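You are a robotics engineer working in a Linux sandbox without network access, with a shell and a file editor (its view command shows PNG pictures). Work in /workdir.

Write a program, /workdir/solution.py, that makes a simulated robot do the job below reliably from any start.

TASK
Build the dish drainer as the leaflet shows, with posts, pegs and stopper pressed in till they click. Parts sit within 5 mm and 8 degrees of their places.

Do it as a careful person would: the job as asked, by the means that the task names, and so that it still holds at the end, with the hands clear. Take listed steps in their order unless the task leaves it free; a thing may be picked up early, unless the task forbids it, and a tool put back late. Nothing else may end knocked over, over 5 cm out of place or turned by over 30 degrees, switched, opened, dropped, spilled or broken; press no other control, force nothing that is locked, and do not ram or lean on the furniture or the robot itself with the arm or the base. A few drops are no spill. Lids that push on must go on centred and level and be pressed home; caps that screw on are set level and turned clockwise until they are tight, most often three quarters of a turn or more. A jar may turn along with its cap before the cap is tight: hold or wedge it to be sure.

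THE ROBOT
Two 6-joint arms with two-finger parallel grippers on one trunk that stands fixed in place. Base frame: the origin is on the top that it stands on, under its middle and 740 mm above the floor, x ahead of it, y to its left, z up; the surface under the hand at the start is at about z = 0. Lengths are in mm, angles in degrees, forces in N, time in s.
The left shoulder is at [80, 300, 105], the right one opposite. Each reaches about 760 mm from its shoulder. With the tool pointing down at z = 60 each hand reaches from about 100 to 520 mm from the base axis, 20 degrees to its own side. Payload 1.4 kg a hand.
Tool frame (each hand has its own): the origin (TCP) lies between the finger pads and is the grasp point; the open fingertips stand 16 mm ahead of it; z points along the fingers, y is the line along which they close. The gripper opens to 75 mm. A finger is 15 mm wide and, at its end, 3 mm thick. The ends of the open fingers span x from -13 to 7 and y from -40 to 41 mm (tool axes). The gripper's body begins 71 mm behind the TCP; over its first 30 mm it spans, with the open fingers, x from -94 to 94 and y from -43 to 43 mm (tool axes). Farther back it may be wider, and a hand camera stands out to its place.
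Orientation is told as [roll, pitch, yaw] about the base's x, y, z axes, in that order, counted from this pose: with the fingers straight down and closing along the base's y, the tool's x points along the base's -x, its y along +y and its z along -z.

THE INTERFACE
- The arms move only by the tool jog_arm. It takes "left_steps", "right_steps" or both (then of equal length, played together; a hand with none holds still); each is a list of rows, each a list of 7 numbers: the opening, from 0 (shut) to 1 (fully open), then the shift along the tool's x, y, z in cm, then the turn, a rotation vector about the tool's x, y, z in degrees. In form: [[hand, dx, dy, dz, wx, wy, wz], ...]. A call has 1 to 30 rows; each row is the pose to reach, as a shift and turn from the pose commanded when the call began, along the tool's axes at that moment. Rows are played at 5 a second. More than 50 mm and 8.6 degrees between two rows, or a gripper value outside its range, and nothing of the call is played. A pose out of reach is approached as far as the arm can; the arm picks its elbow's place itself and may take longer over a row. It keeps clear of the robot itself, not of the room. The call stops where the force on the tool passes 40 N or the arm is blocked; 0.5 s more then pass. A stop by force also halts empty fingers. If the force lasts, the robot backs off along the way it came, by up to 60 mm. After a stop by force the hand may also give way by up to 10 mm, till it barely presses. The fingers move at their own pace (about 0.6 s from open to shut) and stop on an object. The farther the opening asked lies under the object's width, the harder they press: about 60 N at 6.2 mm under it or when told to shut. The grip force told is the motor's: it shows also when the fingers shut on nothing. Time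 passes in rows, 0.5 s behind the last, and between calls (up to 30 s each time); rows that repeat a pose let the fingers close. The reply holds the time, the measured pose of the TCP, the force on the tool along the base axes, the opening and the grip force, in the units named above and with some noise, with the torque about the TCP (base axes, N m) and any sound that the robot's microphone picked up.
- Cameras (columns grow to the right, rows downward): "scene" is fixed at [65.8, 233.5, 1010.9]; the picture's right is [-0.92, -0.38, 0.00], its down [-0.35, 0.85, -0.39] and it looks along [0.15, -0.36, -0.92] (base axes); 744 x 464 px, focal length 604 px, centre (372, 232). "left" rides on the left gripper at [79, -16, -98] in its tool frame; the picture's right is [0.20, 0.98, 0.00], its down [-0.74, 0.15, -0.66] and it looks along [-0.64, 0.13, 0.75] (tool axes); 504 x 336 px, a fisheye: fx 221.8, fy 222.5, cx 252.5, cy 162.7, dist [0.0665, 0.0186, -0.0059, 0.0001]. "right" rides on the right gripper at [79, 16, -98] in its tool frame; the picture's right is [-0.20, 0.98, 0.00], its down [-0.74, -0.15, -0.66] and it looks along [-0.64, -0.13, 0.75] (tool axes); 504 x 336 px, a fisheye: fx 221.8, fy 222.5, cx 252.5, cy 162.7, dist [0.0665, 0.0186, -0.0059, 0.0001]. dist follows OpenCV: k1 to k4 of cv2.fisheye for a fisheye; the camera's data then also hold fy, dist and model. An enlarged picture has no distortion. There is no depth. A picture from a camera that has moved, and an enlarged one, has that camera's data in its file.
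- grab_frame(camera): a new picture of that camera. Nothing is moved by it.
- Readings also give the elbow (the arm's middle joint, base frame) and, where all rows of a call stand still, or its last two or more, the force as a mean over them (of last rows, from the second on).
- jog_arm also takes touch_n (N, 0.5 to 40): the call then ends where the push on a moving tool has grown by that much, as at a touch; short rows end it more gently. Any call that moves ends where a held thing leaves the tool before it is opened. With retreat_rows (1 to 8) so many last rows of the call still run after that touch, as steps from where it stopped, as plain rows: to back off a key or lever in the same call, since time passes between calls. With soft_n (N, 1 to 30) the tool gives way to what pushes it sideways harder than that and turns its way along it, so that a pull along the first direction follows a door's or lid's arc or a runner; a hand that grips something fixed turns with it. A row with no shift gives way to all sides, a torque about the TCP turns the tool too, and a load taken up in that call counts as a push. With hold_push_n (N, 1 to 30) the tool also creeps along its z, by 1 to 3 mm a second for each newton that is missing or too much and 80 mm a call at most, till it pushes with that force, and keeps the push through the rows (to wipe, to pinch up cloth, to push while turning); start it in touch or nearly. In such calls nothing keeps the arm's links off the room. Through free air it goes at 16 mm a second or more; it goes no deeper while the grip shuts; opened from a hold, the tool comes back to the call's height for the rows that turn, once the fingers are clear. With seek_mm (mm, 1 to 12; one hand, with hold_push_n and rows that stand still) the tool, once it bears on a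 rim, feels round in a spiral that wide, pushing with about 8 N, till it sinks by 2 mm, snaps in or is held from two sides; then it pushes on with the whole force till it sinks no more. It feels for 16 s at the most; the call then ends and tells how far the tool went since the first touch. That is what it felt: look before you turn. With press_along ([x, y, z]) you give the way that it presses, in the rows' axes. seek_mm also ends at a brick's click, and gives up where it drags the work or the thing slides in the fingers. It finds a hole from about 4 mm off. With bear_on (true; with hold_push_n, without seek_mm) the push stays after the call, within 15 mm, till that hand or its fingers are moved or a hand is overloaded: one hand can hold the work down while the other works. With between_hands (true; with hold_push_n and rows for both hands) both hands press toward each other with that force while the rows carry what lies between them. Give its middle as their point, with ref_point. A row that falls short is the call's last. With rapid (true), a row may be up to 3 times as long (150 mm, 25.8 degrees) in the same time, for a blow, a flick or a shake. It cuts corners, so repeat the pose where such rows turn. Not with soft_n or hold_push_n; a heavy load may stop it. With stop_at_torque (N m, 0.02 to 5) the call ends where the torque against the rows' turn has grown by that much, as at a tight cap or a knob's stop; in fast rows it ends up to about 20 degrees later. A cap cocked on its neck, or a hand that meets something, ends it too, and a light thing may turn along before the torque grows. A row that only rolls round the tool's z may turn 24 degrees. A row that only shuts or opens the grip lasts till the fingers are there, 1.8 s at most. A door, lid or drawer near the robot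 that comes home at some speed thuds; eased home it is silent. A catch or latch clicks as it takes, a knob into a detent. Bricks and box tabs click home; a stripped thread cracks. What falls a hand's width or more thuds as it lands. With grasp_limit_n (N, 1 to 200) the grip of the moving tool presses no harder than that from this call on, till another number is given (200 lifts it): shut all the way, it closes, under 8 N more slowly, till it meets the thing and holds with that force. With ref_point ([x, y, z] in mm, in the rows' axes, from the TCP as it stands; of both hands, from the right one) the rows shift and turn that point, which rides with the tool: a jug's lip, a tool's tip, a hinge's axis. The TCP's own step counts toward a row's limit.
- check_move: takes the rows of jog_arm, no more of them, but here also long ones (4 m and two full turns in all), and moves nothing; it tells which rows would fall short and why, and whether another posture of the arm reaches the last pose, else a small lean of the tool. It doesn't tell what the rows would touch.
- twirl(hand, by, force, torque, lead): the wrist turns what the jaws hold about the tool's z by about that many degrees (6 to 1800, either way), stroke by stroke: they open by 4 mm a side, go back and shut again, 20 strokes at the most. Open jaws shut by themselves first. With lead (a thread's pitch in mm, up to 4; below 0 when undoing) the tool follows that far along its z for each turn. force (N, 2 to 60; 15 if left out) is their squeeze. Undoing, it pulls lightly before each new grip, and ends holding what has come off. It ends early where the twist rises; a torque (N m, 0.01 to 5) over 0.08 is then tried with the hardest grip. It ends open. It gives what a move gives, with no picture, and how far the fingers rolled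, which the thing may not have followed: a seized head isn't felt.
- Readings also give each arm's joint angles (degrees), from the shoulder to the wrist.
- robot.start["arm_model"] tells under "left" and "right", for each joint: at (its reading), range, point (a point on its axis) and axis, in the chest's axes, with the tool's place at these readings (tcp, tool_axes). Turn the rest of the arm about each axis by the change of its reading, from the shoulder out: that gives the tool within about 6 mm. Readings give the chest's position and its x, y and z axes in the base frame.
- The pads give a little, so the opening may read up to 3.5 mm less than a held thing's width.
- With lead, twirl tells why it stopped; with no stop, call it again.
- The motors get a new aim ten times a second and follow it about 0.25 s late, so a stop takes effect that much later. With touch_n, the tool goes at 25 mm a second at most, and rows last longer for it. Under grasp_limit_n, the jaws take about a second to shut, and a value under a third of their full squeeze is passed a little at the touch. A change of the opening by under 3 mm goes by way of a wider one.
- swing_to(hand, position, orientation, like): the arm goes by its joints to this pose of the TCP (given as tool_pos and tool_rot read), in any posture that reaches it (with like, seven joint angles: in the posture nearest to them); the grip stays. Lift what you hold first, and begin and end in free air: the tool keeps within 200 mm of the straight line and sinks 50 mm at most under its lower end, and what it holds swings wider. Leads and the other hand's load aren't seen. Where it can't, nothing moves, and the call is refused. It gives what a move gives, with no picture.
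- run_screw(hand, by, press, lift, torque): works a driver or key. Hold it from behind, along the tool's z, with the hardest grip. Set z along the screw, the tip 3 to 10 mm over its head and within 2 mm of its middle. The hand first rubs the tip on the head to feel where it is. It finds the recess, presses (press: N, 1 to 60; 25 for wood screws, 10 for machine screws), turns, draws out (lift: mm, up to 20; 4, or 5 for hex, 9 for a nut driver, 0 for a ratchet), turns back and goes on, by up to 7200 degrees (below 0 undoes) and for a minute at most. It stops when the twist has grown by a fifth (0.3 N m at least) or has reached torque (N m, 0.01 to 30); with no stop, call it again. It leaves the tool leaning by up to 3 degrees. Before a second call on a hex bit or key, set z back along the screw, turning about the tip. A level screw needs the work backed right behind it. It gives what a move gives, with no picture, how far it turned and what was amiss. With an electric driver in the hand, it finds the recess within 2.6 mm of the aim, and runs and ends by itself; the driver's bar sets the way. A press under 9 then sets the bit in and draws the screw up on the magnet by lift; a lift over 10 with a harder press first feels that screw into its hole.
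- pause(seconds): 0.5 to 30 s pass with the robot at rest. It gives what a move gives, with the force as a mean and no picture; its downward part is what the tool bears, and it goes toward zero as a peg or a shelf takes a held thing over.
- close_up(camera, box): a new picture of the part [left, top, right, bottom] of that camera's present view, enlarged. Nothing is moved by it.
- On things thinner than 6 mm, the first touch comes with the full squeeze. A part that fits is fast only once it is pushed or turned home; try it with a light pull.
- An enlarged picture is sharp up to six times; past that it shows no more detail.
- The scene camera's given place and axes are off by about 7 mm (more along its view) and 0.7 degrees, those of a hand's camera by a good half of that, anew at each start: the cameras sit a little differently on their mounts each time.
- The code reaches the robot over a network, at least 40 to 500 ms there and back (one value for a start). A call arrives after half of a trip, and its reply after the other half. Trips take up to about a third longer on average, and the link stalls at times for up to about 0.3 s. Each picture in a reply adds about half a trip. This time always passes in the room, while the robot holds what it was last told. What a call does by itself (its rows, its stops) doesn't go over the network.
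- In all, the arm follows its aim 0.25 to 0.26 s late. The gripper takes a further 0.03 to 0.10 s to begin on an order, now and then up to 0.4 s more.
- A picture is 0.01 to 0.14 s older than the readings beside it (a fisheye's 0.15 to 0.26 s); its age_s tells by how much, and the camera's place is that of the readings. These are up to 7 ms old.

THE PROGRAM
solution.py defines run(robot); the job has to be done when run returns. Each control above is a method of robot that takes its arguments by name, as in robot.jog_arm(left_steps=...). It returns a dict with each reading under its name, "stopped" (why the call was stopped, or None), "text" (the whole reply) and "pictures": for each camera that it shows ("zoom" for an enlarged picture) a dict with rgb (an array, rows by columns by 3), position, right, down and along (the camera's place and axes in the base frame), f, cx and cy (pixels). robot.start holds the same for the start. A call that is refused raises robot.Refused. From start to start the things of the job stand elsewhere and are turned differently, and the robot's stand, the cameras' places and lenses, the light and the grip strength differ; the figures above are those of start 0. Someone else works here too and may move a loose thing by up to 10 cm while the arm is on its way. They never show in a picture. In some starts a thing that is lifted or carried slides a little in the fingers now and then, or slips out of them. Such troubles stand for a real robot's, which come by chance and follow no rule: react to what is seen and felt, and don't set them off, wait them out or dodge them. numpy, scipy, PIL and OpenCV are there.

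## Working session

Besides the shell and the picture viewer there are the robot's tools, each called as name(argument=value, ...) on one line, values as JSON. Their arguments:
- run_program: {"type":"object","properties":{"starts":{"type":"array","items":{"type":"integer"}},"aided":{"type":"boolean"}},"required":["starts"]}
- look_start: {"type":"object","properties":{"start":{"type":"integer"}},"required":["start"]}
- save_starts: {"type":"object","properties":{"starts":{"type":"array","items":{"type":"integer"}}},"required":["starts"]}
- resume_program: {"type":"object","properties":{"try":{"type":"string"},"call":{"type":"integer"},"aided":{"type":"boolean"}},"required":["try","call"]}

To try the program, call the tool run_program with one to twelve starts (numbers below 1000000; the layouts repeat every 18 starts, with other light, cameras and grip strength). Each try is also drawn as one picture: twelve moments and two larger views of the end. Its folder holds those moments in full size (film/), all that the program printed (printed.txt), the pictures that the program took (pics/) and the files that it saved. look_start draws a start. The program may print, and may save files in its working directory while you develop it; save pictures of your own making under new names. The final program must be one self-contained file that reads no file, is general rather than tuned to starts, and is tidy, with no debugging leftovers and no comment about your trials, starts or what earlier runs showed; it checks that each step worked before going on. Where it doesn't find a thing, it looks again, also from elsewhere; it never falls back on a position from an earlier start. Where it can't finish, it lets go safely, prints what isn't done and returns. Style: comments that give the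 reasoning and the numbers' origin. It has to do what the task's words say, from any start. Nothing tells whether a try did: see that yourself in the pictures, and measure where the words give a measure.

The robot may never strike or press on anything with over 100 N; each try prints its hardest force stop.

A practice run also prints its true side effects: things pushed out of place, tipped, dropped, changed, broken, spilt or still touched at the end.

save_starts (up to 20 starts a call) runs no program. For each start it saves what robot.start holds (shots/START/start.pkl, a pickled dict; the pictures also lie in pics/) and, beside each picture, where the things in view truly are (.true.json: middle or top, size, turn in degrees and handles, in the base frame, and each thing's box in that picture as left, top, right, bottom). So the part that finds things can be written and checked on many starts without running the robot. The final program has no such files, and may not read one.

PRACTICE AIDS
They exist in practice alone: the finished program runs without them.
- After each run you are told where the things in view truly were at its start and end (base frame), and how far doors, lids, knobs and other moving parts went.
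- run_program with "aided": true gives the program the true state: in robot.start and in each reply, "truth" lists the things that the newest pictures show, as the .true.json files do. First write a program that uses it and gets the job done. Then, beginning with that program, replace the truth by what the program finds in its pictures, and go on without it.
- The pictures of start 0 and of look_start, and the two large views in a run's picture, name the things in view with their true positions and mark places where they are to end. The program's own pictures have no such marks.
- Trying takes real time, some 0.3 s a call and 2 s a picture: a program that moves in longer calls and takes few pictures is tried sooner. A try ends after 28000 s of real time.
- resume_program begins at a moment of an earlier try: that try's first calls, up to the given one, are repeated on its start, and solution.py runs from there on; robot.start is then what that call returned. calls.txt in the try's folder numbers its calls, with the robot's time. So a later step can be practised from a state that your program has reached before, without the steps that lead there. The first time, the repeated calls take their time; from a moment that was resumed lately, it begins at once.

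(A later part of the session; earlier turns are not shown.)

```bash
cd /workdir && cp -r src /tmp/src_023 && cat tmp/ed.py && cat src/b_vision.py | sed -n 1,428p
```

```text
def sub(f,a,b,n=1):
    f='/workdir/src/'+f if '/' not in f else f
    s=open(f).read(); assert a in s,(f,a); open(f,'w').write(s.replace(a,b) if n==0 else s.replace(a,b,n))
def between(f,a,b,new):
    """replace from the start of a up to (not including) b"""
    f='/workdir/src/'+f if '/' not in f else f
    s=open(f).read(); i=s.index(a); j=len(s) if b is None else s.index(b,i+1); open(f,'w').write(s[:i]+new+s[j:])


# ---------------------------------------------------------------- pictures

def soft(x, lo, hi):
    """0 at lo, 1 at hi."""
    return np.clip((x - lo) / (hi - lo), 0, 1)


class View:
    """One picture with its lens. Colours are scaled so that the grey table is about 1, 1, 1."""

    def __init__(self, pic, gain=None):
        self.f = np.array([pic['f'], pic.get('fy', pic['f'])])
        self.c = np.array([pic['cx'], pic['cy']]) - 0.5  # arrays count from a pixel's middle
        self.dist = pic.get('dist') if pic.get('model') == 'fisheye' else None
        self.given = self.placed(pic)
        self.rgb = np.asarray(pic['rgb'])
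        self.h, self.w = self.rgb.shape[:2]
        # The lens blurs light, not pixel values: edges are placed in linear light (gamma 2.2).
        img = cv2.GaussianBlur((self.rgb.astype(np.float32) / 255) ** 2.2, (0, 0), 0.6) ** (1 / 2.2) * 255
        self.gain = self.grey_of(img) if gain is None else gain
        self.img = (img / self.gain).astype(np.float32)
        self.light = self.img ** 2.2
        self.maps = {}

    @staticmethod
    def placed(pic):
        U, _, V = np.linalg.svd(np.array([pic['right'], pic['down'], pic['along']], float).T)
        return pose(pic['position'], U @ V)

    @staticmethod
    def grey_of(img):
        px = img[::3, ::3].reshape(-1, 3)
        px = px[px.min(1) > 25]
        grey = np.ones(3)
        for spread in (0.3, 0.15, 0.08):
            rel = px / grey
            near = px[np.ptp(rel, axis=1) < spread * rel.max(1)]
            if len(near) < 50:
                break
            near = near[near.sum(1) >= np.percentile(near.sum(1), 50)]
            grey = np.median(near / near.mean(1, keepdims=True), 0)
            level = np.percentile(near.mean(1), 35)
        return (grey * level).astype(np.float32)

    def project(self, P):
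        P = np.asarray(P, float)
        if self.dist is None:
            return P[..., :2] / np.maximum(P[..., 2:], 1.0) * self.f + self.c
        r = np.maximum(np.hypot(P[..., 0], P[..., 1]), 1e-9)
        th = np.minimum(np.arctan2(r, P[..., 2]), 1.5)
        bent = th * np.polyval(list(self.dist[::-1]) + [1.0], th * th)
        return P[..., :2] * (bent / r)[..., None] * self.f + self.c

    def rays(self, uv):
        xy = (np.asarray(uv, float) - self.c) / self.f
        if self.dist is None:
            return unit(np.concatenate([xy, np.ones_like(xy[..., :1])], -1))
        bent = np.maximum(np.linalg.norm(xy, axis=-1, keepdims=True), 1e-9)
        th = bent.copy()
        for _ in range(8):
            th = bent / np.polyval(list(self.dist[::-1]) + [1.0], th * th)
        return np.concatenate([xy / bent * np.sin(th), np.cos(th)], -1)

    def inside(self, uv, margin=3):
        ok = ((uv[..., 0] > margin) & (uv[..., 0] < self.w - 1 - margin)
              & (uv[..., 1] > margin) & (uv[..., 1] < self.h - 1 - margin))
        if self.dist is not None:  # the fisheye's image circle ends short of the corners
            ok &= np.linalg.norm(uv - self.c, axis=-1) < 0.5 * self.w - margin - 2
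        return ok

    def colour(self, name):
        """How much each pixel looks like that material, 0 to 1."""
        if name not in self.maps:
            self.maps[name] = colour_score(self.img, name).astype(np.float32)
        return self.maps[name]


def colour_score(c, name):
    r, g, b = c[..., 0], c[..., 1], c[..., 2]
    top = np.maximum(np.maximum(r, g), b) + 0.05
    low = np.minimum(np.minimum(r, g), b)
    if name == 'teal':
        return soft((np.minimum(g, b) - r) / top, 0.12, 0.25) * soft((b - g) / top, 0.2, 0.1)
    if name == 'yellow':
        return soft((np.minimum(r, g) - b) / top, 0.25, 0.42) * soft((r - g) / top, 0.3, 0.2)
    if name == 'purple':
        return soft((b - g) / top, 0.18, 0.35) * soft((r - g) / top, 0.03, 0.12) * soft((b - r) / top, 0.0, 0.1)
    if name == 'pink':
        return soft((r - g) / top, 0.15, 0.32) * soft((b - g) / top, 0.0, 0.07) * soft((r - b) / top, 0.0, 0.1)
    if name == 'wood':
        return (soft((r - b) / top, 0.15, 0.3) * soft((g - b) / top, 0.0, 0.07)
                * soft((r - g) / top, 0.1, 0.2) * soft((r - g) / top, 0.6, 0.5))
    if name == 'blue':
        return soft((b - r) / top, 0.35, 0.5) * soft((b - g) / top, 0.15, 0.25) * soft((g - r) / top, 0.05, 0.15)
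    if name == 'paper':
        return soft(low, 0.5, 0.9) * soft((r - b) / top, 0.0, 0.05) * soft((r - b) / top, 0.3, 0.2)
    if name == 'white':
        return soft(low, 0.6, 1.1) * soft(1 - low / top, 0.35, 0.2)
    if name == 'pale':  # white in the hand's shadow
        return soft(low, 0.45, 0.8) * soft(1 - low / top, 0.35, 0.2)
    if name == 'grey':  # white in deep shadow, tinged by the tray
        return soft(low, 0.2, 0.35) * soft(1 - low / top, 0.5, 0.35)
    if name == 'tinged':  # a coloured part near the tray, which it mirrors
        return soft((g - r) / top, 0.38, 0.2)
    if name == 'black':
        return soft(top, 0.8, 0.55) * soft(top - low, 0.3, 0.2)
    raise ValueError(name)


# For each kind of edge: the material on its inner side, and the mix of r, g, b that is larger
# there than outside. A linear mix puts the steepest point of a blurred edge at the true edge.
# Any other kind is the outline of that material: a change of colour, with none of it outside.
EDGE_KINDS = {
    'teal top': ('teal', (0.4, 0.4, 0.4)), 'pink top': ('pink', (0.3, 0.5, 0.4)),
    'wood': ('wood', (1.5, 0.0, -1.5)), 'white': ('pale', (0.5, 0.1, 0.4)),
    'white on teal': ('grey', (2.0, -0.55, -0.5)), 'black': ('black', (-0.33, -0.33, -0.33)),
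    'paper': ('paper', (1.5, 0.5, -1.5)), 'teal': ('teal', (-1.0, 0.5, 0.5)),
}


def look_up(img, uv):
    uv = np.asarray(uv, np.float32)
    flat_uv = uv.reshape(uv.shape[0], -1, 2)
    out = cv2.remap(img, flat_uv, None, cv2.INTER_LINEAR, borderMode=cv2.BORDER_REPLICATE)
    return out.reshape(uv.shape[:-1] + img.shape[2:])


# ---------------------------------------------------------------- shapes

def ring(r, z, n=32, at=(0, 0)):
    a = np.arange(n) * 2 * np.pi / n
    return np.stack([at[0] + r * np.cos(a), at[1] + r * np.sin(a), np.full(n, float(z))], 1)


def oblong(hx, hy, z, corner=0.0, at=(0, 0)):
    """Counter-clockwise rectangle with rounded corners."""
    pts = []
    for k, (sx, sy) in enumerate(((1, 1), (-1, 1), (-1, -1), (1, -1))):
        for a in (np.linspace(0, np.pi / 2, 5) if corner else [0]):
            pts.append([at[0] + sx * (hx - corner) + corner * np.cos(a + k * np.pi / 2),
                        at[1] + sy * (hy - corner) + corner * np.sin(a + k * np.pi / 2), z])
    return np.array(pts, float)


def turned(*profile):
    """Convex turned piece from (radius, height) pairs."""
    return np.vstack([ring(r, z) for r, z in profile])


def block(hx, hy, z0, z1, at=(0, 0)):
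    return np.vstack([oblong(hx, hy, z0, at=at), oblong(hx, hy, z1, at=at)])


def along_loop(loop, step):
    """Points and tangents, evenly spread round a closed polygon."""
    seg = np.roll(loop, -1, 0) - loop
    ends = np.cumsum(np.linalg.norm(seg, axis=1))
    n = max(int(ends[-1] / step), 6)
    s = (np.arange(n) + 0.5) * ends[-1] / n
    i = np.searchsorted(ends, s)
    tangent = unit(seg[i])
    return loop[i] + seg[i] - tangent * (ends[i] - s)[:, None], tangent


class Shape:
    """A thing's look: convex pieces, whose outline is used, and sharp edges of faces that look up.

    A face loop runs counter-clockwise round a face, clockwise round a hole in it.
    """

    def __init__(self, colour, pieces, faces=(), outline=True, low=False):
        self.colour, self.pieces, self.faces = colour, list(pieces), list(faces)
        self.outline, self.low = outline, low


class Body:
    """Shapes at their poses, seen as one rigid thing."""

    def __init__(self, *members):
        self.members = [(m, np.eye(4)) if isinstance(m, Shape) else m for m in members]


def outline_of(piece, T):
    """The corners of a convex piece that form its outline, seen from the origin of T's frame."""
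    P = apply(T, piece)
    mid = unit(unit(P).mean(0))
    depth = P @ mid
    if depth.min() < 1.0:
        return None
    a = unit(np.cross(mid, [0.3, 0.9, 0.1]))
    xy = np.stack([P @ a, P @ np.cross(mid, a)], 1) / depth[:, None]
    return piece[cv2.convexHull(xy.astype(np.float32), returnPoints=False)[:, 0]]


def silhouettes(view, shape, S):
    """For each piece of a shape at camera-frame pose S: its distance, its outline, and that in pixels."""
    found = []
    for piece in shape.pieces:
        loop = outline_of(piece, S)
        if loop is not None:
            # A fisheye bends long edges, so these get points in between.
            dense = np.linspace(loop, np.roll(loop, -1, 0), 8 if np.ptp(loop, axis=0).max() > 40 else 1, False, axis=1)
            uv = view.project(apply(S, dense.reshape(-1, 3)))
            far = np.linalg.norm(apply(S, piece.mean(0))) + 1e4 * shape.low
            found.append((far, loop, np.round(np.clip(uv, -4000, 4000) * 16).astype(np.int32)))
    return found


def edge_points(view, body, T, others=(), blocked=None, spacing=3.5, most=900):
    """The visible edge points of `body` at camera-frame pose T: places, tangents and kinds.

    All pieces, also those of `others` (colour, silhouettes), are painted far to near to tell what is hidden.
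    """
    layers = [(s.colour, silhouettes(view, s, T @ L)) for s, L in body.members] + list(others)
    X, tan, kind, owner, sharp = [], [], [], [], []
    for k, (shape, L) in enumerate(body.members):
        eye = inv(T @ L)[:3, 3]
        loops = [(loop, shape.colour, False) for _, loop, _ in layers[k][1] if shape.outline]
        loops += [(loop[::-1], name, True) for loop, name in shape.faces if eye[2] > loop[0, 2] + 5]
        for loop, name, is_face in loops:
            p, t = along_loop(loop, spacing * max(np.linalg.norm(eye), 60.0) / view.f[0])
            X.append(apply(L, p))
            tan.append(t @ L[:3, :3].T)
            kind += [name] * len(p)
            owner += [k + 1] * len(p)
            sharp += [is_face] * len(p)
    if not X:
        return np.zeros((0, 3)), np.zeros((0, 3)), np.array([], str)
    ids = np.zeros((view.h, view.w), np.uint8)
    paint = [(far, k + 1, uv) for k, (_, pieces) in enumerate(layers) for far, _, uv in pieces]
    for _, k, uv in sorted(paint, key=lambda item: -item[0]):
        cv2.fillPoly(ids, [uv], k, shift=4)
    if blocked is not None:
        ids[blocked] = 255
    X, tan, kind, owner, sharp = np.vstack(X), np.vstack(tan), np.array(kind), np.array(owner), np.array(sharp)
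    uv, normal = edge_pixels(view, T, X, tan)
    ok = view.inside(uv) & (apply(T, X)[:, 2] > 5)

    def id_at(offset):
        px = np.round(uv + offset * normal).astype(int)
        return ids[np.clip(px[:, 1], 0, view.h - 1), np.clip(px[:, 0], 0, view.w - 1)]

    inner, outer = id_at(-1.5), id_at(2.2)
    colours = np.array([''] + [colour for colour, _ in layers] + [''] * (255 - len(layers)))
    ok &= (inner == owner) & (outer != 255)
    ok &= np.where(sharp, (outer == owner) | (outer == 0) | (colours[outer] == 'teal'),
                   colours[outer] != colours[owner])
    kind = np.where((kind == 'white') & (colours[outer] == 'teal'), 'white on teal', kind)
    kind = np.where(np.isin(kind, ('pink', 'purple', 'yellow')) & (colours[outer] == 'teal'), 'tinged', kind)
    keep = np.flatnonzero(ok)
    if len(keep) > most:
        keep = keep[np.linspace(0, len(keep) - 1, most).astype(int)]
    return X[keep], tan[keep], kind[keep]


def edge_pixels(view, T, X, tan):
    """Pixels and outward normals; loops run clockwise in the picture, so outward is to the left."""
    uv = view.project(apply(T, X))
    d = unit(view.project(apply(T, X + 0.2 * tan)) - uv)
    return uv, np.stack([d[:, 1], -d[:, 0]], 1)


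def nudged(T, x):
    """T after a shift x[:3] and a turn x[3:] along its own axes."""
    return T @ pose(x[:3], rot(x[3:]))


def twist(A, B):
    """The nudge that takes A to B."""
    D = inv(A) @ B
    return np.r_[D[:3, 3], rotvec(D)]


def adjoint(T):
    """Maps a small motion along the axes of T's own frame to the frame that T is given in."""
    R, p = T[:3, :3], T[:3, 3]
    A = np.zeros((6, 6))
    A[:3, :3] = A[3:, 3:] = R
    A[:3, 3:] = np.cross(p, R.T).T
    return A


def spread(shift, turn):
    """Covariance of a pose that is unsure by `shift` (mm) and `turn` (degrees)."""
    return np.diag(np.r_[np.broadcast_to(shift, 3), np.radians(np.broadcast_to(turn, 3))] ** 2)


def moved_to(cov, T):
    """A covariance along the axes of T's own frame, for the frame that T is given in."""
    return adjoint(T) @ cov @ adjoint(T).T


def pixel_rates(view, T, X):
    """How each point's pixel moves with a nudge of T: points by 2 by 6."""
    uv = view.project(apply(T, X))
    steps = np.diag([0.01] * 3 + [1e-4] * 3)
    return np.stack([(view.project(apply(nudged(T, s), X)) - uv) / s.sum() for s in steps], -1)


def find_edges(view, uv, normal, kind, reach):
    """Along each normal, the offset to the best edge of its kind, and that edge's strength."""
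    s = np.arange(-reach - 2.5, reach + 2.51, 0.5)
    line = uv[:, None] + s[None, :, None] * normal[:, None]
    side = np.stack([-normal[:, 1], normal[:, 0]], 1)[:, None]
    light = sum(look_up(view.light, line + k * side) for k in (-0.8, 0, 0.8)) / 3
    c = light ** (1 / 2.2)
    slope = np.zeros((len(uv), len(s) - 8))
    right = np.zeros_like(slope)
    for name in set(kind):
        m = kind == name
        colour, mix = EDGE_KINDS.get(name, (name, None))
        drop = light[m][:, 3:-5] - light[m][:, 5:-3]
        score = colour_score(c[m], colour)
        right[m] = np.maximum(score[:, :-8], score[:, 1:-7])
        if mix is None:  # dark channels count for more, as they do in the picture's values
            usual = c[m].mean(1, keepdims=True) + 0.15
            slope[m] = np.linalg.norm(drop * (usual.max(-1, keepdims=True) / usual) ** 1.2, axis=-1)
            right[m] *= 1 - np.minimum(score[:, 8:], score[:, 7:-1])
        else:
            slope[m] = drop @ np.array(mix, np.float32)
        if name == 'teal top':  # beyond it lies more of the tray or a hole
            right[m] *= np.maximum(score, soft(c[m].max(-1), 0.45, 0.3))[:, 8:]
    s = s[4:-4]
    peak = (slope[:, 1:-1] >= slope[:, :-2]) & (slope[:, 1:-1] > slope[:, 2:])
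    power = np.where(peak, slope[:, 1:-1], 0) * right[:, 1:-1] / (2.2 * c.max(-1)[:, 5:-5] ** 1.2 + 0.05)
    best = np.argmax(np.sqrt(np.maximum(power, 0)) * np.exp(-0.5 * (s[1:-1] / reach) ** 2), 1)
    rows = np.arange(len(uv))
    a, b, d = (slope[rows, best + k] for k in range(3))
    offset = s[best + 1] + 0.25 * (a - d) / np.minimum(a - 2 * b + d, -1e-6)
    return np.clip(offset, -reach, reach), power[rows, best]


class Fit:
    """A body's pose in the camera's frame, and the share and count of its `total` edge points that matched.

    `info` and `pull` are what the picture alone tells: curvature and slope of its log-likelihood at T.
    """

    def __init__(self, T, info=None, pull=None, share=0.0, count=0, total=0):
        self.T, self.info, self.pull = T, info, pull
        self.share, self.count, self.total = share, count, total
        self.surprise = 0.0  # the squared number of standard deviations from the expected pose

    def shows(self, least=0.45):
        return self.share > least and self.count >= 10

    def denies(self):
        """Enough of the body should be in sight, and it isn't."""
        return self.share < 0.3 and self.total >= 20


def refine(view, body, T, prior, cov, others=(), blocked=None, reaches=(6, 4, 2.5, 2, 2)):
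    """Pulls the model's edges onto the picture's, held by the prior pose and its covariance."""
    hold = np.linalg.inv(cov + 1e-12 * np.eye(6))
    px = max(view.f[0] / 450, 1.0) if view.dist is None else 1.0
    for k, reach in enumerate(reaches):
        if k % 2 == 0:
            X, tan, kind = edge_points(view, body, T, others, blocked)
        if len(X) < 8:
            return Fit(T)
        uv, normal = edge_pixels(view, T, X, tan)
        offset, power = find_edges(view, uv, normal, kind, reach * px)
        J = np.einsum('ni,nij->nj', normal, pixel_rates(view, T, X))
        trust = soft(power, 0.015, 0.07)
        back, x = twist(T, prior), np.zeros(6)
        for scale in (0.6, 0.35, 0.22):
            miss = offset - J @ x
            # Neighbouring points share their errors, so each counts as 0.7 px of noise.
            w = trust / (1 + (miss / (scale * reach * px)) ** 2) ** 2 / (0.7 * px) ** 2
            info = J.T @ (J * w[:, None])
            x = np.linalg.solve(info + hold, J.T @ (w * offset) + hold @ back)
        T = nudged(T, x)
    hit = (np.abs(offset - J @ x) < 0.9 * px) & (trust > 0.3)
    return Fit(T, info, J.T @ (w * (offset - J @ x)), float(hit.mean()), int(hit.sum()), len(hit))


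def guesses(view, body, prior, cov, others=(), blocked=None, keep=4):
    """Likely poses: random draws from the prior, scored on blurred edges and drawn again more narrowly."""
    X, tan, kind = edge_points(view, body, prior, others, blocked, most=260)
    if len(X) < 8:
        return []
    rng = np.random.default_rng(1)
    uv, normal = edge_pixels(view, prior, X, tan)
    J = pixel_rates(view, prior, X)
    root = np.linalg.cholesky(cov + 1e-12 * np.eye(6))
    moves = J @ root
    metric = np.einsum('nij,nik->jk', moves, moves) / len(X)
    sizes, axes = np.linalg.eigh(metric)
    z, width = rng.normal(size=(1500, 6)) * 1.2, math.sqrt(sizes[-1])
    if width < 1.5:  # within the reach of a plain refinement
        return []
    seen = np.ones((view.h, view.w), np.float32) if blocked is None else (~blocked).astype(np.float32)
    for blur in np.geomspace(max(width / 3.5, 1.5), 1.2, 3):
        at = uv + (z @ moves.reshape(-1, 6).T).reshape(len(z), -1, 2)
        score = -0.004 * len(X) * (z ** 2).sum(1)
        for name in set(kind):
            m = kind == name
            colour, mix = EDGE_KINDS.get(name, (name, None))
            level = 0.5 * view.colour(colour) if mix is None or name in ('teal', 'wood') else view.img @ np.float32(mix)
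            level = cv2.GaussianBlur(level, (0, 0), blur)
            there = cv2.GaussianBlur(view.colour(colour) * seen, (0, 0), blur)
            step = blur * normal[m]
            drop = look_up(level, at[:, m] - step) - look_up(level, at[:, m] + step)
            score += (np.tanh(drop / 0.15) * look_up(there, at[:, m] - step) * view.inside(at[:, m], 0)).sum(1)
        ranked, best = z[np.argsort(-score)[:300]], []
        while len(ranked) and len(best) < 12:
            best.append(ranked[0])
            d = ranked - ranked[0]
            ranked = ranked[np.einsum('ni,ij,nj->n', d, metric, d) > (2 * blur) ** 2]
        jitter = axes * np.minimum(0.7, 0.8 * blur / np.sqrt(np.maximum(sizes, 1e-9)))
        z = np.repeat(best, 80, 0)
        z += rng.normal(size=z.shape) @ jitter.T * (np.arange(len(z)) % 80 > 0)[:, None]
    return [nudged(prior, root @ b) for b in best[:keep]]


def locate(view, body, prior, cov, others=(), blocked=None):
    """The best fit of a body near its prior pose."""
    hold = np.linalg.inv(cov + 1e-12 * np.eye(6))
    fits = [refine(view, body, T, prior, cov, others, blocked)
            for T in [prior] + guesses(view, body, prior, cov, others, blocked)]
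    for fit in fits:
        x = twist(prior, fit.T)
        fit.surprise = x @ hold @ x
    # Beyond a hundred, more edge points are no more proof: they share their errors.
    weight = 100 / max(100, *(fit.total for fit in fits))
    return max(fits, key=lambda fit: weight * fit.count * (0.5 + fit.share) - 0.7 * fit.surprise)
```

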